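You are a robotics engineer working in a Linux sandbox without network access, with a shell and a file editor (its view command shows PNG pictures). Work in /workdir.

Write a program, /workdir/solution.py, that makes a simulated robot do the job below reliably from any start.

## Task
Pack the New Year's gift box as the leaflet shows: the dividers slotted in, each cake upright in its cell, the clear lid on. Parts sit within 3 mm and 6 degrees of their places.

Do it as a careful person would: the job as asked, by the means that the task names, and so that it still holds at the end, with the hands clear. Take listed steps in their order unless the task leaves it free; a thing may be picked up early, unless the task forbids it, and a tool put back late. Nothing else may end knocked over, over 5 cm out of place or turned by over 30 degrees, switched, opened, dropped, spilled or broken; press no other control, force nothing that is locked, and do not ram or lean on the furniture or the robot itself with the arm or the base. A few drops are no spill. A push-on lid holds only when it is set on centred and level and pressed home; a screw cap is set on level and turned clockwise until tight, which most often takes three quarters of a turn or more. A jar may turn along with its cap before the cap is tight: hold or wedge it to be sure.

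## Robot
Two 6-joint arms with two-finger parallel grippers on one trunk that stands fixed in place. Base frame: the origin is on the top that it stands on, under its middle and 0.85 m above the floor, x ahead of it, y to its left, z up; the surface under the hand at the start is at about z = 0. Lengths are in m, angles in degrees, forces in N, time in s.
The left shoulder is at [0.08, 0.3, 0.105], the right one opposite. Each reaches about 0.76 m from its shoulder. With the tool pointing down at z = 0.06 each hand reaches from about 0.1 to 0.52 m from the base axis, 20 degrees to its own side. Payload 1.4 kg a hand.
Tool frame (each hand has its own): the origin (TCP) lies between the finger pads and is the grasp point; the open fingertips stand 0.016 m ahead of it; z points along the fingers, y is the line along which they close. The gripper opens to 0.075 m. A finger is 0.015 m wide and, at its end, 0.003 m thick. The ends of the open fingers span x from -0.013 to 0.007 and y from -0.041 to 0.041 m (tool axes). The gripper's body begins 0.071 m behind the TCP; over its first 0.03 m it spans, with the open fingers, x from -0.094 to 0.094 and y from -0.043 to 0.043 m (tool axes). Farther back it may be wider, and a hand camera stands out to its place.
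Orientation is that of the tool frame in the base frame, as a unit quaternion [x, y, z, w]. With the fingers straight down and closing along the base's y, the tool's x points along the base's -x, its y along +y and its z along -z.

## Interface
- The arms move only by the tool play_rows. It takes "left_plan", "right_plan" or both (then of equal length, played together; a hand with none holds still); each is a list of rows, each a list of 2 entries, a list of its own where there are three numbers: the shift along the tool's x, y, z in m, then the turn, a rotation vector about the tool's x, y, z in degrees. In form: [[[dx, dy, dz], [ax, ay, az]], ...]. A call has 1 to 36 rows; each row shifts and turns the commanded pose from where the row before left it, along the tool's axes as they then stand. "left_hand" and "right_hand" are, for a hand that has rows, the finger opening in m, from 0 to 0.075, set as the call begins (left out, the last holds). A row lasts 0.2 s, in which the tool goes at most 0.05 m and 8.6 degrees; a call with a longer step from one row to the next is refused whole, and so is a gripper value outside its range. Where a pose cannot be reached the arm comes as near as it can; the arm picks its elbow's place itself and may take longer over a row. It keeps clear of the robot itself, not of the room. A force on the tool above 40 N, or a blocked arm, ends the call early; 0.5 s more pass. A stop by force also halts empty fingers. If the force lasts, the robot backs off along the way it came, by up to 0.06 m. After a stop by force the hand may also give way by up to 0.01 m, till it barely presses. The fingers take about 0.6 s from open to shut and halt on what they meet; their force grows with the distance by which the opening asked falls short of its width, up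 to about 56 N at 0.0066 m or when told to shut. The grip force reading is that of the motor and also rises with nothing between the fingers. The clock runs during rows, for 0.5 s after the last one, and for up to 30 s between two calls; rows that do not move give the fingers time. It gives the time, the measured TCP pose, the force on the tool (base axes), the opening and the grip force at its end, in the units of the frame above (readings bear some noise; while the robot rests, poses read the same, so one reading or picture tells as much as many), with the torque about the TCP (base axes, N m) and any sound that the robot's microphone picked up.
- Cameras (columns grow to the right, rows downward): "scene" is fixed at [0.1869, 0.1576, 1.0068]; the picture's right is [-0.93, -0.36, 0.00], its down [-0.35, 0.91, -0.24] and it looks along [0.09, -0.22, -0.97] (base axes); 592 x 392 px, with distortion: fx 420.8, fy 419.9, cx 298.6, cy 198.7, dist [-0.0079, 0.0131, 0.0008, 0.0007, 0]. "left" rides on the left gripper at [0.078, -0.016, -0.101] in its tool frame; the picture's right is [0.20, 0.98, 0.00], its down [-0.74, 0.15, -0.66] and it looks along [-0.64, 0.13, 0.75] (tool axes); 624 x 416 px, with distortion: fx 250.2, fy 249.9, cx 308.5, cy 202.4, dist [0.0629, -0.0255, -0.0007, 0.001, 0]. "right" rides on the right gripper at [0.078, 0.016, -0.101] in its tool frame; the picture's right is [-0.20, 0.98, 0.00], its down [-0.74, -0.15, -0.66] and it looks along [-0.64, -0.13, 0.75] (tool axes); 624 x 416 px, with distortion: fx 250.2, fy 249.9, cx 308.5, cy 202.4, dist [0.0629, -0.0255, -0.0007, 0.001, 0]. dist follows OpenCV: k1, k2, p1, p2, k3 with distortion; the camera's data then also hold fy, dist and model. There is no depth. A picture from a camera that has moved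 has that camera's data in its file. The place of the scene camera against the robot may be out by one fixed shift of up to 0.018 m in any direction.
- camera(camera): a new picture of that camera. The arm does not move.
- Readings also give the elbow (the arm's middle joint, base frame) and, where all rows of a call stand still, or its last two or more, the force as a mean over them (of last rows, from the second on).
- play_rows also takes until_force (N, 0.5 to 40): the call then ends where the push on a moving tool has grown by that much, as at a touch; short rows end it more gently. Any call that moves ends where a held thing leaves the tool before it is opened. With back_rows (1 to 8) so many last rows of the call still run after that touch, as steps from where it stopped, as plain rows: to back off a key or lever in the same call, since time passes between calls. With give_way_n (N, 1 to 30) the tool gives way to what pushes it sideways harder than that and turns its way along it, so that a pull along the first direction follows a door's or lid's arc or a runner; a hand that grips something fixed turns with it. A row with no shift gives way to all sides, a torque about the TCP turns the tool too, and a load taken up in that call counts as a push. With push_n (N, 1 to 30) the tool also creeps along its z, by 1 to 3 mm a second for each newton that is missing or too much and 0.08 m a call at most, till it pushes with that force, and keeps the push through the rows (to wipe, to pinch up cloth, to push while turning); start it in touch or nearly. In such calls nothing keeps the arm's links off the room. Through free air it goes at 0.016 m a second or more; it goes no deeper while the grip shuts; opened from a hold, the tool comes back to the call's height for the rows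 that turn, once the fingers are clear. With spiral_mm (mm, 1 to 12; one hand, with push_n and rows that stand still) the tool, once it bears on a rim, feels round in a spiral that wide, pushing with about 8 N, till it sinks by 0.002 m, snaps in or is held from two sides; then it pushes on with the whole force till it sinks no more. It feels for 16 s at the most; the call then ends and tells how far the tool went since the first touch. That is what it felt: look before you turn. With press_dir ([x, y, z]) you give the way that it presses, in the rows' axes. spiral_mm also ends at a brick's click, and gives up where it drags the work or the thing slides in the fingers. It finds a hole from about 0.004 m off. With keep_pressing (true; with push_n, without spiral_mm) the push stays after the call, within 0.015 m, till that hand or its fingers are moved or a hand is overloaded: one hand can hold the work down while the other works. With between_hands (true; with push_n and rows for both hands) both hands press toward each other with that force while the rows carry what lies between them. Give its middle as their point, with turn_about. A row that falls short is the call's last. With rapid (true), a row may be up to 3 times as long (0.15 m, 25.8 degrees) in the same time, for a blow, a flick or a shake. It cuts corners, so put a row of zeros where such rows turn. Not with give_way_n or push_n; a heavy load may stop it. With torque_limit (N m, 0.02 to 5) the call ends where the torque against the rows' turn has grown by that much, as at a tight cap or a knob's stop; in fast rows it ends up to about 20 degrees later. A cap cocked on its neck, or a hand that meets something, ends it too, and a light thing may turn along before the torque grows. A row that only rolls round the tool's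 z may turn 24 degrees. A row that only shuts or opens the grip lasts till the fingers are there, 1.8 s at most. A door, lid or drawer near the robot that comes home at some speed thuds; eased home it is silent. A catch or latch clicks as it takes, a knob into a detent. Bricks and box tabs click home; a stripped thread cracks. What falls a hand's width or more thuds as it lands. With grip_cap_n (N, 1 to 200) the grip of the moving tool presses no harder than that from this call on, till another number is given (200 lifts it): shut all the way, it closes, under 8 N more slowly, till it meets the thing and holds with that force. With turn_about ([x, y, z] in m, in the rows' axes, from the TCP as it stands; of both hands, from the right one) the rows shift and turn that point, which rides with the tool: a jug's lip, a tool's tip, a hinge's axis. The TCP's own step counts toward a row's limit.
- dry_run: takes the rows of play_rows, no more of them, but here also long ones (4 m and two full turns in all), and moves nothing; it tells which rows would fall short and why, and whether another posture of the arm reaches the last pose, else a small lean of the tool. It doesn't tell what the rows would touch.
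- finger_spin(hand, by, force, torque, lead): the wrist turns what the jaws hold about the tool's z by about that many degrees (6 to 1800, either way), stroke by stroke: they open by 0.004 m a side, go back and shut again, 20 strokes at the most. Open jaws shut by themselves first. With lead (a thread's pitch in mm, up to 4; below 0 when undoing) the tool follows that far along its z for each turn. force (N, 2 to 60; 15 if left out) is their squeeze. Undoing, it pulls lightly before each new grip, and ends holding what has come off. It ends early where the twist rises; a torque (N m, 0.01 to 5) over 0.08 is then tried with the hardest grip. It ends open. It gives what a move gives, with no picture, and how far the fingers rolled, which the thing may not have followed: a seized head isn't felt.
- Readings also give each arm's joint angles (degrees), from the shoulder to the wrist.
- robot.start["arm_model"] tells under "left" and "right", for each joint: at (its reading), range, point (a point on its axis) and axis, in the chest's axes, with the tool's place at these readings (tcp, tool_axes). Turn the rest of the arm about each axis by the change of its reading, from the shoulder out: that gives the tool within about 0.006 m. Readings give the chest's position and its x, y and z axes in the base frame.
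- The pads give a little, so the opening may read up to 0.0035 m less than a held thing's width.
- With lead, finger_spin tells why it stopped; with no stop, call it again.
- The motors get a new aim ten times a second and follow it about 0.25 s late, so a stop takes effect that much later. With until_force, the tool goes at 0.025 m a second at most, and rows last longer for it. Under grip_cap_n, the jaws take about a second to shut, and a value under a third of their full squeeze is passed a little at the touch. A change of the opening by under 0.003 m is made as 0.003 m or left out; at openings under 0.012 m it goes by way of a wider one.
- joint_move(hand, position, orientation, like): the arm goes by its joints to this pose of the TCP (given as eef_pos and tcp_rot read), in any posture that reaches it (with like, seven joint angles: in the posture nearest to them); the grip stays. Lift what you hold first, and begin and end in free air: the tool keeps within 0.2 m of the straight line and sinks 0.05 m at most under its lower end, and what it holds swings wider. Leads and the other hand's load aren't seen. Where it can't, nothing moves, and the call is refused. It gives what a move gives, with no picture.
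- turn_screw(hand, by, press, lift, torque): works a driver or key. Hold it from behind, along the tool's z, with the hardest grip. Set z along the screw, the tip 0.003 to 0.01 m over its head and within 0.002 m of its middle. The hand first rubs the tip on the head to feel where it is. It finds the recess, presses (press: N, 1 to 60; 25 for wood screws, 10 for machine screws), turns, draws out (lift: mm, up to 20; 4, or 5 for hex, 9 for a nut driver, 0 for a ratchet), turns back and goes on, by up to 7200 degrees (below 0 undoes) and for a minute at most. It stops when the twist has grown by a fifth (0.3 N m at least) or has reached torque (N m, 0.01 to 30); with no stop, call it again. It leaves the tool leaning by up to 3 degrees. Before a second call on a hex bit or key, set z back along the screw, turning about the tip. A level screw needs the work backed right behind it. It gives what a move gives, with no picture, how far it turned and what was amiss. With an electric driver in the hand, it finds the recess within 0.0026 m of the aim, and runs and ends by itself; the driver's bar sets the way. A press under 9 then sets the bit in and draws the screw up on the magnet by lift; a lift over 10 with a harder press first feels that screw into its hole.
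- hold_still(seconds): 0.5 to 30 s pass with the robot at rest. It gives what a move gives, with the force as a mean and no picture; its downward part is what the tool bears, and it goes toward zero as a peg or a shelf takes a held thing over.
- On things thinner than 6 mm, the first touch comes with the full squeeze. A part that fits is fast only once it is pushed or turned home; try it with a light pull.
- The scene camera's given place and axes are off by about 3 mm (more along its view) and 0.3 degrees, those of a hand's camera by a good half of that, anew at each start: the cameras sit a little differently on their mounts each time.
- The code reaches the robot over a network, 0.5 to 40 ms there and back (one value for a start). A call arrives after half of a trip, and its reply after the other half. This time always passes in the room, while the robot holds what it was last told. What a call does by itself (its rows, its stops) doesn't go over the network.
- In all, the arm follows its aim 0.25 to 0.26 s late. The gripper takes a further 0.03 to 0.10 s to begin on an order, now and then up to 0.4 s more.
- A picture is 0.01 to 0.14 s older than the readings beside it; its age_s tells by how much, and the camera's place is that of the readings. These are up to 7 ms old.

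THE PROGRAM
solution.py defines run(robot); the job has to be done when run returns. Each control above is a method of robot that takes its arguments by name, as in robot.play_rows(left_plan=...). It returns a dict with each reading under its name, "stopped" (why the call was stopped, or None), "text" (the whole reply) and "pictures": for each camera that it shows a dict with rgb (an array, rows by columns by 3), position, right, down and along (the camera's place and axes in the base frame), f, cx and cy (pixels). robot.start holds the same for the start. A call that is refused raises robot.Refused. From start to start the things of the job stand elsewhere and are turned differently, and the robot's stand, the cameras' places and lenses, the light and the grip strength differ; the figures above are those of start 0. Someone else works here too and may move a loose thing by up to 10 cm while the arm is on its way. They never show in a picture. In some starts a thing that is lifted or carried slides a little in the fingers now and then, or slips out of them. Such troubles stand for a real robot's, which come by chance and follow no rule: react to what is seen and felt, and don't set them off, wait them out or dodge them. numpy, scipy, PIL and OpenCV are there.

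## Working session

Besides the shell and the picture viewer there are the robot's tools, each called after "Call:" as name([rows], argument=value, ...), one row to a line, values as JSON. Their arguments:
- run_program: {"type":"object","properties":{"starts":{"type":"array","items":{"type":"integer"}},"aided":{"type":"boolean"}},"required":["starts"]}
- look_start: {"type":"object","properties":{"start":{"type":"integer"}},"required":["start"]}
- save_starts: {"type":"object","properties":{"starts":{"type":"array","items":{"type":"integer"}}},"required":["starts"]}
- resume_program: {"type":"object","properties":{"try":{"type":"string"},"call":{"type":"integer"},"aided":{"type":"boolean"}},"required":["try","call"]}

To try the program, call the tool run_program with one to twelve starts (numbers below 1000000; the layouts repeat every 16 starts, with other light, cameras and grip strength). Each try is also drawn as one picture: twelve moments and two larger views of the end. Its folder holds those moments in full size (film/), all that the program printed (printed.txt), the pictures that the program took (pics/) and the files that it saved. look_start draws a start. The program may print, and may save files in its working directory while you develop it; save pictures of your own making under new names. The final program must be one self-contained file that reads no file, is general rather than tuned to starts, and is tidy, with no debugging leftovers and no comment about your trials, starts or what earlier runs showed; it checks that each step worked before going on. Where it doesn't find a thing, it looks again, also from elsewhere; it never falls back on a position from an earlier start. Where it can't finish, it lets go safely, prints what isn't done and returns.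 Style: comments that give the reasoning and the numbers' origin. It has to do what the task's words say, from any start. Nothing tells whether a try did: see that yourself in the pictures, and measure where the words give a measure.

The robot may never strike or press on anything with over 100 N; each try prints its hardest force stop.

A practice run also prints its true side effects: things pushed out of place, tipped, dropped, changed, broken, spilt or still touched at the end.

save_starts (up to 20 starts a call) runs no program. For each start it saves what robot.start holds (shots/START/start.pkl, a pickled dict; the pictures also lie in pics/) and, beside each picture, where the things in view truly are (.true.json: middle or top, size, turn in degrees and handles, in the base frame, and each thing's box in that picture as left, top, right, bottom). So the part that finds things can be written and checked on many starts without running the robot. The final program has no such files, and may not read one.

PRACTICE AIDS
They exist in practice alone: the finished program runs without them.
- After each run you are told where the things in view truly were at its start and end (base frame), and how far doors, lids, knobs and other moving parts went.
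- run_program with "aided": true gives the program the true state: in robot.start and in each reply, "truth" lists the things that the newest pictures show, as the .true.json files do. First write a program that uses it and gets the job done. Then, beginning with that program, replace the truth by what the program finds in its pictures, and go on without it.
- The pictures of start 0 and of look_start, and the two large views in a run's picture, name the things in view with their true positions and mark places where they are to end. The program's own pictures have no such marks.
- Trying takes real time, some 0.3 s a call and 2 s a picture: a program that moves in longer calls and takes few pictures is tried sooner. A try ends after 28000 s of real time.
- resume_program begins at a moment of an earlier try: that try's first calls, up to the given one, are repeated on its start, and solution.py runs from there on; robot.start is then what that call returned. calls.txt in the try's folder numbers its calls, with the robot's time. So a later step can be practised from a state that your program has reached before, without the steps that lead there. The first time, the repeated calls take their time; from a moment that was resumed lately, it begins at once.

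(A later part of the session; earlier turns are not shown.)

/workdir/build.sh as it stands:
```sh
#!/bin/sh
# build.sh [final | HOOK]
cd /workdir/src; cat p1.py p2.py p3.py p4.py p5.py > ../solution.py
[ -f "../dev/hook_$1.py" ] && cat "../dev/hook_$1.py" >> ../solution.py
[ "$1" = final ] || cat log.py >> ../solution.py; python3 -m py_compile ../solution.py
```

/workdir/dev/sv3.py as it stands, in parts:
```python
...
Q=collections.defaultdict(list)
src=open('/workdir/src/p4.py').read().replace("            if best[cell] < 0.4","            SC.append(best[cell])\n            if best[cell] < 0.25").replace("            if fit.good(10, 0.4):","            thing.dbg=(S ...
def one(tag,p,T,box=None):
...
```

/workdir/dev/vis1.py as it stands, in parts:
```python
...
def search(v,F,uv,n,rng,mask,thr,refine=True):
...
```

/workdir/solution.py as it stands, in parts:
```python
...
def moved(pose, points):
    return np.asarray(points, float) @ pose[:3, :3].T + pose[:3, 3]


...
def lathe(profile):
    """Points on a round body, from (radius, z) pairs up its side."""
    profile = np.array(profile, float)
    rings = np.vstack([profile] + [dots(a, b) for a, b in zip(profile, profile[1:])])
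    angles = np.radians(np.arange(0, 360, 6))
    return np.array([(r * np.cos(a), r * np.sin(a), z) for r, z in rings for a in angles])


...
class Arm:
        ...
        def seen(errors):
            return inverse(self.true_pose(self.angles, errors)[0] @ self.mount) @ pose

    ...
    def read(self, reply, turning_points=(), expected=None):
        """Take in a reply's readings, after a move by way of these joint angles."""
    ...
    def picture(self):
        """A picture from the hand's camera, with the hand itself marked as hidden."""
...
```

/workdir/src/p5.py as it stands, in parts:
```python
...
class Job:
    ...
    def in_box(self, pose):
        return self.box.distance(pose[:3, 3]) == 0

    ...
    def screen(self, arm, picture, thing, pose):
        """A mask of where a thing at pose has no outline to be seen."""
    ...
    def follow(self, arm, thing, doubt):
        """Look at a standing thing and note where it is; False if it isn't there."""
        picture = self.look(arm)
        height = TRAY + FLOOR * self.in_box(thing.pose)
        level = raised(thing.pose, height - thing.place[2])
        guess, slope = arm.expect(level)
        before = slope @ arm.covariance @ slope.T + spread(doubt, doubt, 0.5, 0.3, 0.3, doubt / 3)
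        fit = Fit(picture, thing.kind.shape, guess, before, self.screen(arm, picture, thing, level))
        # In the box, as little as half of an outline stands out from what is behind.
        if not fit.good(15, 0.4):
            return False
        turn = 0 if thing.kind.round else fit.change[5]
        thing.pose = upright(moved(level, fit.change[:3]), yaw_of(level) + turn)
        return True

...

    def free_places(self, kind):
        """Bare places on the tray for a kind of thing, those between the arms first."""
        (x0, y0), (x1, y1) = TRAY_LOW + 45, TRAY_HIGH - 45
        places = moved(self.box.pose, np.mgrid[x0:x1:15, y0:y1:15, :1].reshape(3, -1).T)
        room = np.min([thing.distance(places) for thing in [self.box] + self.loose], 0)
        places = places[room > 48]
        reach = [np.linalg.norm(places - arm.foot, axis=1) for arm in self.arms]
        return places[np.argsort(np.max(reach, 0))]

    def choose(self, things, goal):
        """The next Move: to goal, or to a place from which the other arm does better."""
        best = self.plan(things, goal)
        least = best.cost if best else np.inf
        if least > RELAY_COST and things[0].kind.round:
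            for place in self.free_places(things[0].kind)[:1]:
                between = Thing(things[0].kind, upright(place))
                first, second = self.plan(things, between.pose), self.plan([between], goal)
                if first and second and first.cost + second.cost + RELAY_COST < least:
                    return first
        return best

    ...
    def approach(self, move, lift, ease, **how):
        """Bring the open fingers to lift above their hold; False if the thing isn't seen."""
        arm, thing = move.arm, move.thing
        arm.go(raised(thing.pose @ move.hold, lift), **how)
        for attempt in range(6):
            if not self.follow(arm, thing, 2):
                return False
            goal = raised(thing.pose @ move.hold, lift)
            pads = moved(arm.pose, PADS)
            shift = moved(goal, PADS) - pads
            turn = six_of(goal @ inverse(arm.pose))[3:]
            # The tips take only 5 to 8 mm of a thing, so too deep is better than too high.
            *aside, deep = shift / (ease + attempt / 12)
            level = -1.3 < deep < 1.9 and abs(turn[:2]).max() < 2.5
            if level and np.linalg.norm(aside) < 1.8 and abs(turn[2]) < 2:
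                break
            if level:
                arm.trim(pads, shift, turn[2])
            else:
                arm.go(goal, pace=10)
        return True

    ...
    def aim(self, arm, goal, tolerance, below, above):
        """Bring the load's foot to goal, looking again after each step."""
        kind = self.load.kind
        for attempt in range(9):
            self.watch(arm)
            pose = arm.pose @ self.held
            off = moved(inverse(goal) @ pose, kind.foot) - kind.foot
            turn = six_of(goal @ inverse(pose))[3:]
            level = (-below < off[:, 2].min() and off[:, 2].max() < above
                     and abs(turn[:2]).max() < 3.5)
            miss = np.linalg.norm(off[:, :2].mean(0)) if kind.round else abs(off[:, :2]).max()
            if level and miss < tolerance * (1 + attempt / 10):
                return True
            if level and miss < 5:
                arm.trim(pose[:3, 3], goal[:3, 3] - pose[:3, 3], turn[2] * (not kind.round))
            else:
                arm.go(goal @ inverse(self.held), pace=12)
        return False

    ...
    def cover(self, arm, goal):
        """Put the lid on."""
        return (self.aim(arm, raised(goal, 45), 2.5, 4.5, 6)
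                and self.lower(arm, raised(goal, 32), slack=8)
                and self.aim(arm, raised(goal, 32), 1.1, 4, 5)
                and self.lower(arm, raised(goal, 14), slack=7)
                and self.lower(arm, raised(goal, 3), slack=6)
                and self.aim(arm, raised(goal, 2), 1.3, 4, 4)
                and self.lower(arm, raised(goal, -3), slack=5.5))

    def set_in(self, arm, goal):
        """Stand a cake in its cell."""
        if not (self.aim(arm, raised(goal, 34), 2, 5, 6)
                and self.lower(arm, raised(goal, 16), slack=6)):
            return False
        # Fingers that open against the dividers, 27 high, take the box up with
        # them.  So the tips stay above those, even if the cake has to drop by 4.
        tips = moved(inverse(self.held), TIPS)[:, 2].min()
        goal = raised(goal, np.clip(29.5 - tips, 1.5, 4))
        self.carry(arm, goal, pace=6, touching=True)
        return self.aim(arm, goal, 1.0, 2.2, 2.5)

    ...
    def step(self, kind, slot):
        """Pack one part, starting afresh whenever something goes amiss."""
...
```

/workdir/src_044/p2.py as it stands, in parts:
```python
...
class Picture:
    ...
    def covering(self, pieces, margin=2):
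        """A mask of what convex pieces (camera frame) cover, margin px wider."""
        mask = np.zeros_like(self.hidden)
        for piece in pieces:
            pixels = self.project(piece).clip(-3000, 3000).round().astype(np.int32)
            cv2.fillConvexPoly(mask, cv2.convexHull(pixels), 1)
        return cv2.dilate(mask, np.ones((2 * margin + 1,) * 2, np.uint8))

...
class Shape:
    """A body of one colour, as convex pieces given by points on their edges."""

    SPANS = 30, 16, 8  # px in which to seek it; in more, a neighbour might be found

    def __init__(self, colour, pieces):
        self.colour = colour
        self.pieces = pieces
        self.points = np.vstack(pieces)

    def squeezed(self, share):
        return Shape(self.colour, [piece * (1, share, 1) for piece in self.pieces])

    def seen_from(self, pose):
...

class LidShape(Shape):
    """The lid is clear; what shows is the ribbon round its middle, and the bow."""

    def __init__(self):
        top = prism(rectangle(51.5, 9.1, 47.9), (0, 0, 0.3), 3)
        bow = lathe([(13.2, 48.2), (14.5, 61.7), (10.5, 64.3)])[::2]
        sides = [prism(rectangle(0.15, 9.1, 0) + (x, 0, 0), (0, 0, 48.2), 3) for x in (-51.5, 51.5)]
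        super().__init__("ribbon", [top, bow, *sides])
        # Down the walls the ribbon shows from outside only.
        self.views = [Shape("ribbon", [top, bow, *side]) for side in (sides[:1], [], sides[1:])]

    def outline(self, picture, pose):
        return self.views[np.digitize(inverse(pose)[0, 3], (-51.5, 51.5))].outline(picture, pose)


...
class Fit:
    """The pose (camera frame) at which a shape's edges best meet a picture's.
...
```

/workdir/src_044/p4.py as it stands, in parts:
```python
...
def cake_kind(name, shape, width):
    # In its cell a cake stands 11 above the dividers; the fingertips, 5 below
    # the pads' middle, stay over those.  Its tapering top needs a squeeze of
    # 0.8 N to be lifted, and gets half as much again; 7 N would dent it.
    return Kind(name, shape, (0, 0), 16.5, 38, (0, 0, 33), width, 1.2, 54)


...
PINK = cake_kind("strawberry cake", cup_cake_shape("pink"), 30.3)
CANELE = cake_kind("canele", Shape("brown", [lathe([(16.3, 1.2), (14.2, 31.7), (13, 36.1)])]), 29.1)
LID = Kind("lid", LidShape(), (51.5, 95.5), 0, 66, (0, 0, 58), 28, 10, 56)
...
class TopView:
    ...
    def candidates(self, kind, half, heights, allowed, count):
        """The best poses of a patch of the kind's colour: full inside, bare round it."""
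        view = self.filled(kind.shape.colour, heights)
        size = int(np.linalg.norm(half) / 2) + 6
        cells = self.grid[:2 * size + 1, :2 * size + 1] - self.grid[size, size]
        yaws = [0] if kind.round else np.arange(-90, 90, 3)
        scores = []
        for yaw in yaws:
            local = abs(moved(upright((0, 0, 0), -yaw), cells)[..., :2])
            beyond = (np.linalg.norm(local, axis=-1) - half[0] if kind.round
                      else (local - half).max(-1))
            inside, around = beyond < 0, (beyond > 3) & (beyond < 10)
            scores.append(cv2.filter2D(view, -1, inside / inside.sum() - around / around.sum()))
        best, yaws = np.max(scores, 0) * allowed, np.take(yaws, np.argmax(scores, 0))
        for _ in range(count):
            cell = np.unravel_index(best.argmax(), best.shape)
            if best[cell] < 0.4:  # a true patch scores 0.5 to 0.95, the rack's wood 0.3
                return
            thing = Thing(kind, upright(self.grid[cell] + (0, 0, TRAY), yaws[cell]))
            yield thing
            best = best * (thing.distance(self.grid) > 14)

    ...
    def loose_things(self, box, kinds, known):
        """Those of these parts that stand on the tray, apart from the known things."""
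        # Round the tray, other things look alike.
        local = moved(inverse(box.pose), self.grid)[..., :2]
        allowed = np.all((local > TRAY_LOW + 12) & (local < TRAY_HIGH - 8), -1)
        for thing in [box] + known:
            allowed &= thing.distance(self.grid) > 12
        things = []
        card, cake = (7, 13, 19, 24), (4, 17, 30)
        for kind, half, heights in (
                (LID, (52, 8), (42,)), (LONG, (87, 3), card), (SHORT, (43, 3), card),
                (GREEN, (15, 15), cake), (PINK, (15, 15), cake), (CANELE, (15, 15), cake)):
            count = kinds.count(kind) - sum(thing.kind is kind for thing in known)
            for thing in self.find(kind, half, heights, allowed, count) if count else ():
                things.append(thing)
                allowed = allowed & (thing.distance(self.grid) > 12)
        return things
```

```bash
cd /workdir && python3 - <<'EOF'
def sub(f,a,b):
    s=open(f).read();assert s.count(a)==1,(f,a);open(f,'w').write(s.replace(a,b))
sub('src/p4.py','''CANELE = cake_kind("canele", Shape("brown", [lathe([(16.3, 1.2), (14.2, 31.7), (13, 36.1)])]), 29.1)''','''CANELE = cake_kind("canele", canele_shape(), 29.1)''')
sub('src/p2.py','''class LidShape(Shape):''','''def canele_shape():
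    return Shape("brown", [lathe([(16.3, 1.2), (14.5, 31.7), (12.9, 36.1)])])


class LidShape(Shape):''')
sub('src/p2.py','''    """A body of one colour, as convex pieces given by points on their edges."""
''','''    """A body of one colour, as convex pieces given by points on their edges.

    The sizes of the shapes below are measured off close pictures of the parts.
    """
''')
sub('src/p5.py','''        fit = Fit(picture, thing.kind.shape, guess, before, self.screen(arm, picture, thing, level))
''','''        shape, screen = thing.kind.shape, self.screen(arm, picture, thing, level)
        if thing.kind is CANELE and self.in_box(level):
            # Its dark foot is lost in the shadow of the cell.
            screen |= picture.covering([moved(guess, shape.points[shape.points[:, 2] < 6])])
        fit = Fit(picture, shape, guess, before, screen)
''')
sub('src/p5.py','''        """Put the lid on."""
''','''        """Put the lid on.  It has 3.5 mm to spare round the walls.

        It is aimed above the cakes (38 high), again above the walls (22), and
        once more just above the flange, since nothing centres it there.
        """
''')
sub('src/p5.py','''        """Stand a cake in its cell."""
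''','''        """Stand a cake in its cell, which leaves it 4.5 mm on each side."""
''')
sub('src/p5.py','''        """Bring the load's foot to goal, looking again after each step."""
''','''        """Bring the load's foot to goal, looking again after each step.

        It may end tolerance beside the goal, and so far below or above it.
        """
''')
sub('src/p5.py','''        """Bring the open fingers to lift above their hold; False if the thing isn't seen."""
''','''        """Bring the open fingers to lift above their hold; False if the thing isn't seen.

        ease widens the tolerances.
        """
''')
sub('src/p4.py','''        """The best poses of a patch of the kind's colour: full inside, bare round it."""
''','''        """The best poses of a patch of the kind's colour: full within half, bare round it."""
''')
sub('src/p4.py','''        card, cake = (7, 13, 19, 24), (4, 17, 30)
''','''        # An upright thing shows its colour at all heights over its foot; its
        # slanted image in the picture does so at one only.
        card, cake = (7, 13, 19, 24), (4, 17, 30)
''')
EOF
./build.sh final; awk 'length>100' solution.py; wc solution.py; python3 - <<'EOF'
import ast,re
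s=open('/workdir/solution.py').read();t=ast.parse(s)
names=set()
for n in ast.walk(t):
    if isinstance(n,(ast.FunctionDef,ast.ClassDef)): names.add(n.name)
    elif isinstance(n,ast.Name) and isinstance(n.ctx,ast.Store): names.add(n.id)
    elif isinstance(n,ast.Attribute) and isinstance(n.ctx,ast.Store): names.add(n.attr)
    elif isinstance(n,ast.arg): names.add(n.arg)
    elif isinstance(n,ast.alias): names.add((n.asname or n.name))
used={n.id for n in ast.walk(t) if isinstance(n,ast.Name) and isinstance(n.ctx,ast.Load)}|{n.attr for n in ast.walk(t) if isinstance(n,ast.Attribute) and isinstance(n.ctx,ast.Load)}
print(names-used)
for f in ast.walk(t):
    if isinstance(f,ast.FunctionDef):
        st={n.id for n in ast.walk(f) if isinstance(n,ast.Name) and isinstance(n.ctx,ast.Store)}|{a.arg for a in f.args.args}
        ld={n.id for n in ast.walk(f) if isinstance(n,ast.Name) and isinstance(n.ctx,ast.Load)}
        if st-ld-{'_','self'}: print(f.name,st-ld)
print([l for l in s.splitlines() if re.search(r'#.*\b(trial|run|runs|start \d|starts|truth|debug|practice|earlier)\b',l)])
EOF
```

```text
 1497  9037 70670 solution.py
{'run', '_'}
edge_sets {'span'}
edge_sets {'span'}
free_places {'kind'}
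['# the hue, the distances from it at which the likeness starts to fall and is']
```

```bash
cd /workdir && python3 - <<'EOF'
def sub(f,a,b):
    s=open(f).read();assert s.count(a)==1,(f,a);open(f,'w').write(s.replace(a,b))
sub('src/p5.py','''    def free_places(self, kind):
        """Bare places on the tray for a kind of thing, those between the arms first."""''','''    def free_places(self):
        """Places on the tray with room for a cake and a hand, those between the arms first."""''')
sub('src/p5.py','self.free_places(things[0].kind)[:1]','self.free_places()[:1]')
EOF
./build.sh final; awk 'length>100' solution.py; rm -rf src_final; cp -r src src_final; cp solution.py final_v1.py; tail -15 solution.py
```

```text
                    return
        raise Unfinished(f"a {kind.name} could not be packed")


def run(robot):
    job = Job(robot)
    try:
        for kind, slot in STEPS:
            job.step(kind, slot)
    except Unfinished as reason:
        left = ", ".join(kind.name for kind, _ in STEPS[len(job.packed):])
        print(f"Stopped, as {reason}.  Not packed: {left}.")
    for arm in job.arms:
        with suppress(Halted):
            job.park(arm)
```

Call:
run_program(starts=[5001,5002,5003,5004,5005,5006,5007,5008,5009,5010,5011,5012])

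```text
start 5001: the program ran to its end; ended at 573 s after 463 calls; force stops 0; side effects: none; picture: runs/050_start5001/film.png
truly, at the start (base frame, m): long divider middle [0.478, -0.089, 0.025], turned -85.0 degrees; short divider middle [0.446, -0.092, 0.025], turned -85.0 degrees; short divider middle [0.414, -0.094, 0.025], turned -85.0 degrees; short divider middle [0.382, -0.097, 0.025], turned -85.0 degrees; green tea cake middle [0.241, 0.168, 0.03], turned 5.0 degrees; canele middle [0.364, 0.242, 0.03], turned 5.0 degrees; strawberry cake middle [0.53, -0.12, 0.03], turned 5.0 degrees; canele middle [0.3, 0.236, 0.03], turned 5.0 degrees; canele middle [0.369, 0.179, 0.03], turned 5.0 degrees; strawberry cake middle [0.236, 0.231, 0.03], turned 5.0 degrees; canele middle [0.305, 0.173, 0.03], turned 5.0 degrees; green tea cake middle [0.524, -0.04, 0.03], turned 5.0 degrees; gift box lid middle [0.48, 0.152, 0.044], turned -85.0 degrees; shop scale tare button middle [0.366, 0.378, 0.064], slid to -0.0 (shut 0.0, open 0.002); rusk pouch middle [0.386, -0.298, 0.011], turned -87.0 degrees; rusk pouch middle [0.395, -0.412, 0.011], turned -82.0 degrees
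truly, at the end (base frame, m): long divider middle [0.296, -0.09, 0.03], turned -85.0 degrees; short divider middle [0.3, -0.134, 0.03], turned -175.0 degrees; short divider middle [0.296, -0.09, 0.03], turned -175.0 degrees; short divider middle [0.292, -0.047, 0.03], turned -175.0 degrees; green tea cake middle [0.312, -0.021, 0.035], turned -12.0 degrees; canele middle [0.277, -0.113, 0.035], turned -72.0 degrees; strawberry cake middle [0.322, -0.11, 0.035], turned 21.0 degrees; canele middle [0.268, -0.026, 0.035], turned -39.0 degrees; canele middle [0.324, -0.154, 0.035], turned -34.0 degrees; strawberry cake middle [0.273, -0.071, 0.035], turned -59.0 degrees; canele middle [0.317, -0.066, 0.035], turned -24.0 degrees; green tea cake middle [0.281, -0.158, 0.035], turned 8.0 degrees; gift box lid middle [0.297, -0.091, 0.049], turned -85.0 degrees; shop scale tare button middle [0.366, 0.378, 0.064], slid to -0.0 (shut 0.0, open 0.002); rusk pouch middle [0.395, -0.412, 0.011], turned -82.0 degrees; rusk pouch middle [0.386, -0.298, 0.011], turned -87.0 degrees
truly, parts that move: shop scale tare button slides from 0 (shut) to 2 (open) mm: -0 at the start, -0 to -0 on the way, -0 at the end

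start 5002: the program ran to its end; ended at 559 s after 457 calls; force stops 0; side effects: none; picture: runs/050_start5002/film.png
truly, at the start (base frame, m): long divider middle [0.473, -0.108, 0.025], turned -87.0 degrees; short divider middle [0.441, -0.11, 0.025], turned -87.0 degrees; short divider middle [0.409, -0.111, 0.025], turned -87.0 degrees; short divider middle [0.377, -0.113, 0.025], turned -87.0 degrees; green tea cake middle [0.243, 0.156, 0.03], turned 3.0 degrees; canele middle [0.368, 0.226, 0.03], turned 3.0 degrees; strawberry cake middle [0.525, -0.14, 0.03], turned 3.0 degrees; canele middle [0.304, 0.222, 0.03], turned 3.0 degrees; canele middle [0.371, 0.163, 0.03], turned 3.0 degrees; strawberry cake middle [0.24, 0.219, 0.03], turned 3.0 degrees; canele middle [0.307, 0.159, 0.03], turned 3.0 degrees; green tea cake middle [0.52, -0.06, 0.03], turned 3.0 degrees; gift box lid middle [0.481, 0.133, 0.044], turned -87.0 degrees; shop scale tare button middle [0.373, 0.362, 0.064], slid to -0.0 (shut 0.0, open 0.002); rusk pouch middle [0.375, -0.314, 0.011], turned -89.0 degrees; rusk pouch middle [0.382, -0.428, 0.011], turned -84.0 degrees
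truly, at the end (base frame, m): long divider middle [0.291, -0.104, 0.03], turned -87.0 degrees; short divider middle [0.294, -0.148, 0.03], turned -177.0 degrees; short divider middle [0.291, -0.104, 0.03], turned -176.0 degrees; short divider middle [0.288, -0.059, 0.03], turned -177.0 degrees; green tea cake middle [0.31, -0.036, 0.035], turned -11.0 degrees; canele middle [0.271, -0.127, 0.035], turned -72.0 degrees; strawberry cake middle [0.316, -0.123, 0.035], turned 19.0 degrees; canele middle [0.266, -0.038, 0.035], turned -38.0 degrees; canele middle [0.319, -0.17, 0.035], turned -33.0 degrees; strawberry cake middle [0.267, -0.081, 0.035], turned -8.0 degrees; canele middle [0.312, -0.079, 0.035], turned -23.0 degrees; green tea cake middle [0.274, -0.17, 0.035], turned 8.0 degrees; gift box lid middle [0.292, -0.103, 0.049], turned -86.0 degrees; shop scale tare button middle [0.373, 0.362, 0.064], slid to -0.0 (shut 0.0, open 0.002); rusk pouch middle [0.375, -0.314, 0.011], turned -89.0 degrees; rusk pouch middle [0.382, -0.428, 0.011], turned -84.0 degrees
truly, parts that move: shop scale tare button slides from 0 (shut) to 2 (open) mm: -0 at the start, -0 to -0 on the way, -0 at the end

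start 5003: the program ran to its end; ended at 558 s after 455 calls; force stops 0; side effects: none; picture: runs/050_start5003/film.png
truly, at the start (base frame, m): long divider middle [0.47, -0.089, 0.025], turned -87.0 degrees; short divider middle [0.438, -0.091, 0.025], turned -87.0 degrees; short divider middle [0.406, -0.093, 0.025], turned -87.0 degrees; short divider middle [0.374, -0.095, 0.025], turned -87.0 degrees; green tea cake middle [0.24, 0.173, 0.03], turned 3.0 degrees; canele middle [0.364, 0.244, 0.03], turned 3.0 degrees; strawberry cake middle [0.522, -0.121, 0.03], turned 3.0 degrees; canele middle [0.3, 0.24, 0.03], turned 3.0 degrees; canele middle [0.368, 0.181, 0.03], turned 3.0 degrees; strawberry cake middle [0.236, 0.236, 0.03], turned 3.0 degrees; canele middle [0.304, 0.177, 0.03], turned 3.0 degrees; green tea cake middle [0.517, -0.042, 0.03], turned 3.0 degrees; gift box lid middle [0.478, 0.151, 0.044], turned -87.0 degrees; shop scale tare button middle [0.369, 0.38, 0.064], slid to -0.0 (shut 0.0, open 0.002); rusk pouch middle [0.373, -0.296, 0.011], turned -89.0 degrees; rusk pouch middle [0.38, -0.41, 0.011], turned -84.0 degrees
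truly, at the end (base frame, m): long divider middle [0.289, -0.086, 0.03], turned -87.0 degrees; short divider middle [0.291, -0.13, 0.03], turned -177.0 degrees; short divider middle [0.288, -0.086, 0.03], turned -177.0 degrees; short divider middle [0.286, -0.042, 0.03], turned -177.0 degrees; green tea cake middle [0.307, -0.019, 0.035], turned -4.0 degrees; canele middle [0.269, -0.109, 0.035], turned -74.0 degrees; strawberry cake middle [0.313, -0.106, 0.035], turned 20.0 degrees; canele middle [0.263, -0.023, 0.035], turned -42.0 degrees; canele middle [0.315, -0.151, 0.035], turned -36.0 degrees; strawberry cake middle [0.266, -0.066, 0.035], turned -64.0 degrees; canele middle [0.31, -0.062, 0.035], turned -26.0 degrees; green tea cake middle [0.271, -0.153, 0.035], turned 9.0 degrees; gift box lid middle [0.288, -0.085, 0.049], turned -87.0 degrees; shop scale tare button middle [0.369, 0.38, 0.064], slid to -0.0 (shut 0.0, open 0.002); rusk pouch middle [0.38, -0.41, 0.011], turned -84.0 degrees; rusk pouch middle [0.373, -0.296, 0.011], turned -89.0 degrees
truly, parts that move: shop scale tare button slides from 0 (shut) to 2 (open) mm: -0 at the start, -0 to -0 on the way, -0 at the end

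start 5004: the program ran to its end; ended at 561 s after 462 calls; force stops 0; side effects: none; picture: runs/050_start5004/film.png
truly, at the start (base frame, m): long divider middle [0.439, -0.189, 0.025], turned -97.0 degrees; short divider middle [0.407, -0.185, 0.025], turned -97.0 degrees; short divider middle [0.375, -0.181, 0.025], turned -97.0 degrees; short divider middle [0.344, -0.177, 0.025], turned -97.0 degrees; green tea cake middle [0.262, 0.112, 0.03], turned -7.0 degrees; canele middle [0.397, 0.158, 0.03], turned -7.0 degrees; strawberry cake middle [0.484, -0.23, 0.03], turned -7.0 degrees; canele middle [0.334, 0.166, 0.03], turned -7.0 degrees; canele middle [0.389, 0.096, 0.03], turned -7.0 degrees; strawberry cake middle [0.27, 0.175, 0.03], turned -7.0 degrees; canele middle [0.326, 0.104, 0.03], turned -7.0 degrees; green tea cake middle [0.494, -0.151, 0.03], turned -7.0 degrees; gift box lid middle [0.492, 0.046, 0.044], turned -97.0 degrees; shop scale tare button middle [0.428, 0.291, 0.064], slid to -0.0 (shut 0.0, open 0.002); rusk pouch middle [0.305, -0.374, 0.011], turned -99.0 degrees; shop scale middle [0.578, 0.332, 0.21], turned -97.0 degrees
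truly, at the end (base frame, m): long divider middle [0.261, -0.152, 0.03], turned -97.0 degrees; short divider middle [0.255, -0.196, 0.03], turned 173.0 degrees; short divider middle [0.26, -0.152, 0.03], turned 172.0 degrees; short divider middle [0.267, -0.109, 0.03], turned 172.0 degrees; green tea cake middle [0.292, -0.089, 0.035], turned -29.0 degrees; canele middle [0.236, -0.171, 0.035], turned -79.0 degrees; strawberry cake middle [0.28, -0.177, 0.035], turned 13.0 degrees; canele middle [0.248, -0.082, 0.035], turned -46.0 degrees; canele middle [0.273, -0.219, 0.035], turned -38.0 degrees; strawberry cake middle [0.242, -0.126, 0.035], turned -69.0 degrees; canele middle [0.284, -0.134, 0.035], turned -28.0 degrees; green tea cake middle [0.231, -0.216, 0.035], turned -25.0 degrees; gift box lid middle [0.261, -0.153, 0.049], turned -98.0 degrees; rusk pouch middle [0.305, -0.374, 0.011], turned -99.0 degrees; rusk pouch middle [0.29, -0.487, 0.011], turned -94.0 degrees; shop scale tare button middle [0.428, 0.291, 0.064], slid to -0.0 (shut 0.0, open 0.002)
truly, parts that move: shop scale tare button slides from 0 (shut) to 2 (open) mm: -0 at the start, -0 to -0 on the way, -0 at the end

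start 5005: the program ran to its end; ended at 568 s after 461 calls; force stops 0; side effects: none; picture: runs/050_start5005/film.png
truly, at the start (base frame, m): long divider middle [0.442, -0.18, 0.025], turned -97.0 degrees; short divider middle [0.41, -0.176, 0.025], turned -97.0 degrees; short divider middle [0.379, -0.172, 0.025], turned -97.0 degrees; short divider middle [0.347, -0.168, 0.025], turned -97.0 degrees; green tea cake middle [0.264, 0.121, 0.03], turned -7.0 degrees; canele middle [0.399, 0.167, 0.03], turned -7.0 degrees; strawberry cake middle [0.487, -0.221, 0.03], turned -7.0 degrees; canele middle [0.336, 0.176, 0.03], turned -7.0 degrees; canele middle [0.391, 0.105, 0.03], turned -7.0 degrees; strawberry cake middle [0.272, 0.184, 0.03], turned -7.0 degrees; canele middle [0.328, 0.113, 0.03], turned -7.0 degrees; green tea cake middle [0.497, -0.141, 0.03], turned -7.0 degrees; gift box lid middle [0.494, 0.056, 0.044], turned -97.0 degrees; shop scale tare button middle [0.43, 0.301, 0.064], slid to -0.0 (shut 0.0, open 0.002); rusk pouch middle [0.309, -0.365, 0.011], turned -99.0 degrees; shop scale middle [0.58, 0.342, 0.21], turned -97.0 degrees
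truly, at the end (base frame, m): long divider middle [0.264, -0.143, 0.03], turned -97.0 degrees; short divider middle [0.258, -0.187, 0.03], turned 173.0 degrees; short divider middle [0.264, -0.143, 0.03], turned 173.0 degrees; short divider middle [0.269, -0.099, 0.03], turned 173.0 degrees; green tea cake middle [0.294, -0.08, 0.035], turned -24.0 degrees; canele middle [0.24, -0.161, 0.035], turned -81.0 degrees; strawberry cake middle [0.283, -0.167, 0.035], turned 23.0 degrees; canele middle [0.251, -0.075, 0.035], turned -47.0 degrees; canele middle [0.278, -0.211, 0.035], turned -35.0 degrees; strawberry cake middle [0.245, -0.118, 0.035], turned -46.0 degrees; canele middle [0.289, -0.123, 0.035], turned -34.0 degrees; green tea cake middle [0.233, -0.206, 0.035], turned 0.0 degrees; gift box lid middle [0.266, -0.143, 0.049], turned -97.0 degrees; rusk pouch middle [0.309, -0.365, 0.011], turned -99.0 degrees; rusk pouch middle [0.295, -0.478, 0.011], turned -94.0 degrees; shop scale tare button middle [0.43, 0.301, 0.064], slid to -0.0 (shut 0.0, open 0.002)
truly, parts that move: shop scale tare button slides from 0 (shut) to 2 (open) mm: -0 at the start, -0 to -0 on the way, -0 at the end

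start 5006: the program ran to its end; ended at 541 s after 422 calls; force stops 0; side effects: none; picture: runs/050_start5006/film.png
truly, at the start (base frame, m): long divider middle [0.471, -0.063, 0.025], turned -83.0 degrees; short divider middle [0.439, -0.067, 0.025], turned -83.0 degrees; short divider middle [0.407, -0.071, 0.025], turned -83.0 degrees; short divider middle [0.375, -0.074, 0.025], turned -83.0 degrees; green tea cake middle [0.227, 0.187, 0.03], turned 7.0 degrees; canele middle [0.347, 0.264, 0.03], turned 7.0 degrees; strawberry cake middle [0.524, -0.092, 0.03], turned 7.0 degrees; canele middle [0.283, 0.256, 0.03], turned 7.0 degrees; canele middle [0.354, 0.201, 0.03], turned 7.0 degrees; strawberry cake middle [0.22, 0.249, 0.03], turned 7.0 degrees; canele middle [0.29, 0.194, 0.03], turned 7.0 degrees; green tea cake middle [0.515, -0.013, 0.03], turned 7.0 degrees; gift box lid middle [0.465, 0.178, 0.044], turned -83.0 degrees; rusk pouch middle [0.385, -0.275, 0.011], turned -85.0 degrees; shop scale tare button middle [0.345, 0.4, 0.064], slid to -0.0 (shut 0.0, open 0.002); rusk pouch middle [0.398, -0.388, 0.011], turned -80.0 degrees
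truly, at the end (base frame, m): long divider middle [0.289, -0.071, 0.03], turned -83.0 degrees; short divider middle [0.294, -0.114, 0.03], turned -174.0 degrees; short divider middle [0.289, -0.07, 0.03], turned -173.0 degrees; short divider middle [0.284, -0.026, 0.03], turned -173.0 degrees; green tea cake middle [0.304, -0.002, 0.035], turned -11.0 degrees; canele middle [0.27, -0.094, 0.035], turned -48.0 degrees; strawberry cake middle [0.312, -0.09, 0.035], turned 23.0 degrees; canele middle [0.26, -0.006, 0.035], turned -40.0 degrees; canele middle [0.318, -0.133, 0.035], turned -34.0 degrees; strawberry cake middle [0.265, -0.05, 0.035], turned -61.0 degrees; canele middle [0.308, -0.044, 0.035], turned -23.0 degrees; green tea cake middle [0.275, -0.138, 0.035], turned 12.0 degrees; gift box lid middle [0.289, -0.07, 0.049], turned -83.0 degrees; rusk pouch middle [0.398, -0.388, 0.011], turned -80.0 degrees; rusk pouch middle [0.385, -0.275, 0.011], turned -85.0 degrees; shop scale middle [0.481, 0.476, 0.21], turned -83.0 degrees
truly, parts that move: shop scale tare button slides from 0 (shut) to 2 (open) mm: -0 at the start, -0 to -0 on the way, -0 at the end

start 5007: the program ran to its end; ended at 565 s after 452 calls; force stops 0; side effects: none; picture: runs/050_start5007/film.png
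truly, at the start (base frame, m): long divider middle [0.476, -0.084, 0.025], turned -86.0 degrees; short divider middle [0.444, -0.087, 0.025], turned -86.0 degrees; short divider middle [0.412, -0.089, 0.025], turned -86.0 degrees; short divider middle [0.38, -0.092, 0.025], turned -86.0 degrees; green tea cake middle [0.241, 0.174, 0.03], turned 4.0 degrees; canele middle [0.363, 0.247, 0.03], turned 4.0 degrees; strawberry cake middle [0.528, -0.115, 0.03], turned 4.0 degrees; canele middle [0.3, 0.242, 0.03], turned 4.0 degrees; canele middle [0.368, 0.184, 0.03], turned 4.0 degrees; strawberry cake middle [0.236, 0.237, 0.03], turned 4.0 degrees; canele middle [0.304, 0.179, 0.03], turned 4.0 degrees; green tea cake middle [0.522, -0.035, 0.03], turned 4.0 degrees; gift box lid middle [0.479, 0.157, 0.044], turned -86.0 degrees; shop scale tare button middle [0.366, 0.384, 0.064], slid to -0.0 (shut 0.0, open 0.002); rusk pouch middle [0.383, -0.292, 0.011], turned -88.0 degrees; rusk pouch middle [0.392, -0.406, 0.011], turned -83.0 degrees
truly, at the end (base frame, m): long divider middle [0.294, -0.084, 0.03], turned -86.0 degrees; short divider middle [0.297, -0.128, 0.03], turned -176.0 degrees; short divider middle [0.294, -0.084, 0.03], turned -176.0 degrees; short divider middle [0.29, -0.041, 0.03], turned -176.0 degrees; green tea cake middle [0.311, -0.016, 0.035], turned -4.0 degrees; canele middle [0.275, -0.108, 0.035], turned -49.0 degrees; strawberry cake middle [0.317, -0.105, 0.035], turned 21.0 degrees; canele middle [0.266, -0.019, 0.035], turned -41.0 degrees; canele middle [0.322, -0.148, 0.035], turned -36.0 degrees; strawberry cake middle [0.27, -0.063, 0.035], turned -63.0 degrees; canele middle [0.313, -0.06, 0.035], turned -25.0 degrees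; green tea cake middle [0.277, -0.151, 0.035], turned 10.0 degrees; gift box lid middle [0.294, -0.085, 0.049], turned -86.0 degrees; shop scale tare button middle [0.366, 0.384, 0.064], slid to -0.0 (shut 0.0, open 0.002); rusk pouch middle [0.392, -0.406, 0.011], turned -83.0 degrees; rusk pouch middle [0.383, -0.292, 0.011], turned -88.0 degrees
truly, parts that move: shop scale tare button slides from 0 (shut) to 2 (open) mm: -0 at the start, -0 to -0 on the way, -0 at the end

start 5008: the program ran to its end; ended at 560 s after 471 calls; force stops 0; side effects: none; picture: runs/050_start5008/film.png
truly, at the start (base frame, m): long divider middle [0.434, -0.23, 0.025], turned -101.0 degrees; short divider middle [0.403, -0.224, 0.025], turned -101.0 degrees; short divider middle [0.371, -0.218, 0.025], turned -101.0 degrees; short divider middle [0.34, -0.211, 0.025], turned -101.0 degrees; green tea cake middle [0.278, 0.082, 0.03], turned -11.0 degrees; canele middle [0.416, 0.119, 0.03], turned -11.0 degrees; strawberry cake middle [0.476, -0.274, 0.03], turned -11.0 degrees; canele middle [0.353, 0.132, 0.03], turned -11.0 degrees; canele middle [0.404, 0.057, 0.03], turned -11.0 degrees; strawberry cake middle [0.29, 0.144, 0.03], turned -11.0 degrees; canele middle [0.341, 0.07, 0.03], turned -11.0 degrees; green tea cake middle [0.492, -0.196, 0.03], turned -11.0 degrees; gift box lid middle [0.503, 0.001, 0.044], turned -101.0 degrees; shop scale tare button middle [0.456, 0.25, 0.064], slid to -0.0 (shut 0.0, open 0.002); rusk pouch middle [0.288, -0.405, 0.011], turned -103.0 degrees; gift box middle [0.261, -0.18, 0.025], turned -101.0 degrees
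truly, at the end (base frame, m): long divider middle [0.259, -0.182, 0.03], turned -101.0 degrees; short divider middle [0.25, -0.225, 0.03], turned 169.0 degrees; short divider middle [0.259, -0.181, 0.03], turned 169.0 degrees; short divider middle [0.268, -0.138, 0.03], turned 168.0 degrees; green tea cake middle [0.226, -0.241, 0.035], turned -101.0 degrees; canele middle [0.234, -0.199, 0.035], turned -79.0 degrees; strawberry cake middle [0.276, -0.207, 0.035], turned 10.0 degrees; canele middle [0.25, -0.111, 0.035], turned -48.0 degrees; canele middle [0.268, -0.25, 0.035], turned -69.0 degrees; strawberry cake middle [0.242, -0.156, 0.035], turned -35.0 degrees; canele middle [0.284, -0.165, 0.035], turned -32.0 degrees; green tea cake middle [0.293, -0.121, 0.035], turned 15.0 degrees; gift box lid middle [0.26, -0.182, 0.049], turned -101.0 degrees; rusk pouch middle [0.288, -0.405, 0.011], turned -103.0 degrees; rusk pouch middle [0.266, -0.518, 0.011], turned -98.0 degrees; gift box middle [0.26, -0.181, 0.025], turned -101.0 degrees
truly, parts that move: shop scale tare button slides from 0 (shut) to 2 (open) mm: -0 at the start, -0 to -0 on the way, -0 at the end; sample drawer slides from 0 (shut) to 360 (open) mm: 0 at the start, 0 to 0 on the way, 0 at the end

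start 5009: the program ran to its end; ended at 552 s after 430 calls; force stops 0; side effects: none; picture: runs/050_start5009/film.png
truly, at the start (base frame, m): long divider middle [0.441, -0.178, 0.025], turned -96.0 degrees; short divider middle [0.409, -0.175, 0.025], turned -96.0 degrees; short divider middle [0.377, -0.171, 0.025], turned -96.0 degrees; short divider middle [0.345, -0.168, 0.025], turned -96.0 degrees; green tea cake middle [0.257, 0.119, 0.03], turned -6.0 degrees; canele middle [0.391, 0.168, 0.03], turned -6.0 degrees; strawberry cake middle [0.487, -0.218, 0.03], turned -6.0 degrees; canele middle [0.327, 0.175, 0.03], turned -6.0 degrees; canele middle [0.384, 0.105, 0.03], turned -6.0 degrees; strawberry cake middle [0.263, 0.181, 0.03], turned -6.0 degrees; canele middle [0.321, 0.112, 0.03], turned -6.0 degrees; green tea cake middle [0.495, -0.139, 0.03], turned -6.0 degrees; gift box lid middle [0.488, 0.058, 0.044], turned -96.0 degrees; shop scale tare button middle [0.418, 0.302, 0.064], slid to -0.0 (shut 0.0, open 0.002); rusk pouch middle [0.311, -0.366, 0.011], turned -98.0 degrees; shop scale middle [0.568, 0.346, 0.21], turned -96.0 degrees
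truly, at the end (base frame, m): long divider middle [0.262, -0.146, 0.03], turned -96.0 degrees; short divider middle [0.257, -0.189, 0.03], turned 174.0 degrees; short divider middle [0.262, -0.146, 0.03], turned 174.0 degrees; short divider middle [0.267, -0.102, 0.03], turned 174.0 degrees; green tea cake middle [0.291, -0.081, 0.035], turned -22.0 degrees; canele middle [0.239, -0.166, 0.035], turned -79.0 degrees; strawberry cake middle [0.281, -0.17, 0.035], turned 15.0 degrees; canele middle [0.248, -0.076, 0.035], turned -45.0 degrees; canele middle [0.276, -0.214, 0.035], turned 26.0 degrees; strawberry cake middle [0.243, -0.121, 0.035], turned -44.0 degrees; canele middle [0.285, -0.125, 0.035], turned -26.0 degrees; green tea cake middle [0.233, -0.208, 0.035], turned -23.0 degrees; gift box lid middle [0.262, -0.144, 0.049], turned -96.0 degrees; rusk pouch middle [0.311, -0.366, 0.011], turned -98.0 degrees; rusk pouch middle [0.299, -0.48, 0.011], turned -93.0 degrees; shop scale tare button middle [0.418, 0.302, 0.064], slid to -0.0 (shut 0.0, open 0.002)
truly, parts that move: shop scale tare button slides from 0 (shut) to 2 (open) mm: -0 at the start, -0 to -0 on the way, -0 at the end

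start 5010: the program ran to its end; ended at 606 s after 503 calls; force stops 0; side effects: none; picture: runs/050_start5010/film.png
truly, at the start (base frame, m): long divider middle [0.45, -0.169, 0.025], turned -95.0 degrees; short divider middle [0.418, -0.167, 0.025], turned -95.0 degrees; short divider middle [0.387, -0.164, 0.025], turned -95.0 degrees; short divider middle [0.355, -0.161, 0.025], turned -95.0 degrees; green tea cake middle [0.261, 0.124, 0.03], turned -5.0 degrees; canele middle [0.394, 0.176, 0.03], turned -5.0 degrees; strawberry cake middle [0.497, -0.208, 0.03], turned -5.0 degrees; canele middle [0.33, 0.181, 0.03], turned -5.0 degrees; canele middle [0.388, 0.113, 0.03], turned -5.0 degrees; strawberry cake middle [0.266, 0.187, 0.03], turned -5.0 degrees; canele middle [0.325, 0.119, 0.03], turned -5.0 degrees; green tea cake middle [0.504, -0.129, 0.03], turned -5.0 degrees; gift box lid middle [0.493, 0.068, 0.044], turned -95.0 degrees; shop scale tare button middle [0.419, 0.31, 0.064], slid to -0.0 (shut 0.0, open 0.002); rusk pouch middle [0.325, -0.359, 0.011], turned -97.0 degrees; shop scale middle [0.567, 0.358, 0.21], turned -95.0 degrees
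truly, at the end (base frame, m): long divider middle [0.271, -0.14, 0.03], turned -95.0 degrees; short divider middle [0.267, -0.184, 0.03], turned 175.0 degrees; short divider middle [0.271, -0.14, 0.03], turned 175.0 degrees; short divider middle [0.274, -0.096, 0.03], turned 175.0 degrees; green tea cake middle [0.299, -0.075, 0.035], turned -23.0 degrees; canele middle [0.249, -0.16, 0.035], turned -78.0 degrees; strawberry cake middle [0.292, -0.164, 0.035], turned 24.0 degrees; canele middle [0.255, -0.072, 0.035], turned -44.0 degrees; canele middle [0.289, -0.207, 0.035], turned -33.0 degrees; strawberry cake middle [0.251, -0.115, 0.035], turned -41.0 degrees; canele middle [0.295, -0.119, 0.035], turned -31.0 degrees; green tea cake middle [0.243, -0.203, 0.035], turned -19.0 degrees; gift box lid middle [0.273, -0.141, 0.049], turned -95.0 degrees; rusk pouch middle [0.325, -0.359, 0.011], turned -97.0 degrees; rusk pouch middle [0.315, -0.474, 0.011], turned -92.0 degrees; shop scale tare button middle [0.419, 0.31, 0.064], slid to -0.0 (shut 0.0, open 0.002)
truly, parts that move: shop scale tare button slides from 0 (shut) to 2 (open) mm: -0 at the start, -0 to -0 on the way, -0 at the end

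start 5011: the program ran to its end; ended at 544 s after 442 calls; force stops 0; side effects: none; picture: runs/050_start5011/film.png
truly, at the start (base frame, m): long divider middle [0.449, -0.171, 0.025], turned -95.0 degrees; short divider middle [0.417, -0.168, 0.025], turned -95.0 degrees; short divider middle [0.385, -0.165, 0.025], turned -95.0 degrees; short divider middle [0.353, -0.163, 0.025], turned -95.0 degrees; green tea cake middle [0.259, 0.123, 0.03], turned -5.0 degrees; canele middle [0.392, 0.174, 0.03], turned -5.0 degrees; strawberry cake middle [0.495, -0.21, 0.03], turned -5.0 degrees; canele middle [0.328, 0.18, 0.03], turned -5.0 degrees; canele middle [0.387, 0.111, 0.03], turned -5.0 degrees; strawberry cake middle [0.265, 0.185, 0.03], turned -5.0 degrees; canele middle [0.323, 0.117, 0.03], turned -5.0 degrees; green tea cake middle [0.502, -0.13, 0.03], turned -5.0 degrees; gift box lid middle [0.491, 0.066, 0.044], turned -95.0 degrees; shop scale tare button middle [0.417, 0.309, 0.064], slid to -0.0 (shut 0.0, open 0.002); rusk pouch middle [0.323, -0.361, 0.011], turned -97.0 degrees; shop scale middle [0.565, 0.356, 0.21], turned -95.0 degrees
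truly, at the end (base frame, m): long divider middle [0.27, -0.141, 0.03], turned -95.0 degrees; short divider middle [0.265, -0.185, 0.03], turned 175.0 degrees; short divider middle [0.269, -0.142, 0.03], turned 175.0 degrees; short divider middle [0.274, -0.098, 0.03], turned 175.0 degrees; green tea cake middle [0.296, -0.077, 0.035], turned -22.0 degrees; canele middle [0.247, -0.162, 0.035], turned -79.0 degrees; strawberry cake middle [0.289, -0.165, 0.035], turned 15.0 degrees; canele middle [0.254, -0.073, 0.035], turned -43.0 degrees; canele middle [0.286, -0.21, 0.035], turned -35.0 degrees; strawberry cake middle [0.25, -0.117, 0.035], turned -66.0 degrees; canele middle [0.293, -0.121, 0.035], turned -26.0 degrees; green tea cake middle [0.242, -0.205, 0.035], turned -23.0 degrees; gift box lid middle [0.27, -0.141, 0.049], turned -96.0 degrees; rusk pouch middle [0.323, -0.361, 0.011], turned -97.0 degrees; rusk pouch middle [0.313, -0.475, 0.011], turned -92.0 degrees; shop scale tare button middle [0.417, 0.309, 0.064], slid to -0.0 (shut 0.0, open 0.002)
truly, parts that move: shop scale tare button slides from 0 (shut) to 2 (open) mm: -0 at the start, -0 to -0 on the way, -0 at the end

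start 5012: the program ran to its end; ended at 558 s after 441 calls; force stops 0; side effects: none; picture: runs/050_start5012/film.png
truly, at the start (base frame, m): long divider middle [0.476, -0.107, 0.025], turned -87.0 degrees; short divider middle [0.444, -0.108, 0.025], turned -87.0 degrees; short divider middle [0.412, -0.11, 0.025], turned -87.0 degrees; short divider middle [0.38, -0.112, 0.025], turned -87.0 degrees; green tea cake middle [0.247, 0.157, 0.03], turned 3.0 degrees; canele middle [0.371, 0.227, 0.03], turned 3.0 degrees; strawberry cake middle [0.528, -0.139, 0.03], turned 3.0 degrees; canele middle [0.307, 0.223, 0.03], turned 3.0 degrees; canele middle [0.375, 0.164, 0.03], turned 3.0 degrees; strawberry cake middle [0.243, 0.22, 0.03], turned 3.0 degrees; canele middle [0.311, 0.161, 0.03], turned 3.0 degrees; green tea cake middle [0.523, -0.059, 0.03], turned 3.0 degrees; gift box lid middle [0.484, 0.134, 0.044], turned -87.0 degrees; shop scale tare button middle [0.377, 0.364, 0.064], slid to -0.0 (shut 0.0, open 0.002); rusk pouch middle [0.378, -0.313, 0.011], turned -89.0 degrees; rusk pouch middle [0.384, -0.427, 0.011], turned -84.0 degrees
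truly, at the end (base frame, m): long divider middle [0.294, -0.103, 0.03], turned -87.0 degrees; short divider middle [0.296, -0.147, 0.03], turned -177.0 degrees; short divider middle [0.294, -0.103, 0.03], turned -177.0 degrees; short divider middle [0.292, -0.059, 0.03], turned -177.0 degrees; green tea cake middle [0.312, -0.036, 0.035], turned -11.0 degrees; canele middle [0.274, -0.126, 0.035], turned -73.0 degrees; strawberry cake middle [0.317, -0.123, 0.035], turned 18.0 degrees; canele middle [0.269, -0.038, 0.035], turned -26.0 degrees; canele middle [0.32, -0.168, 0.035], turned -35.0 degrees; strawberry cake middle [0.272, -0.082, 0.035], turned -60.0 degrees; canele middle [0.314, -0.079, 0.035], turned -24.0 degrees; green tea cake middle [0.276, -0.17, 0.035], turned 7.0 degrees; gift box lid middle [0.294, -0.103, 0.049], turned -86.0 degrees; shop scale tare button middle [0.377, 0.364, 0.064], slid to -0.0 (shut 0.0, open 0.002); rusk pouch middle [0.378, -0.313, 0.011], turned -89.0 degrees; rusk pouch middle [0.384, -0.427, 0.011], turned -84.0 degrees
truly, parts that move: shop scale tare button slides from 0 (shut) to 2 (open) mm: -0 at the start, -0 to -0 on the way, -0 at the end
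```

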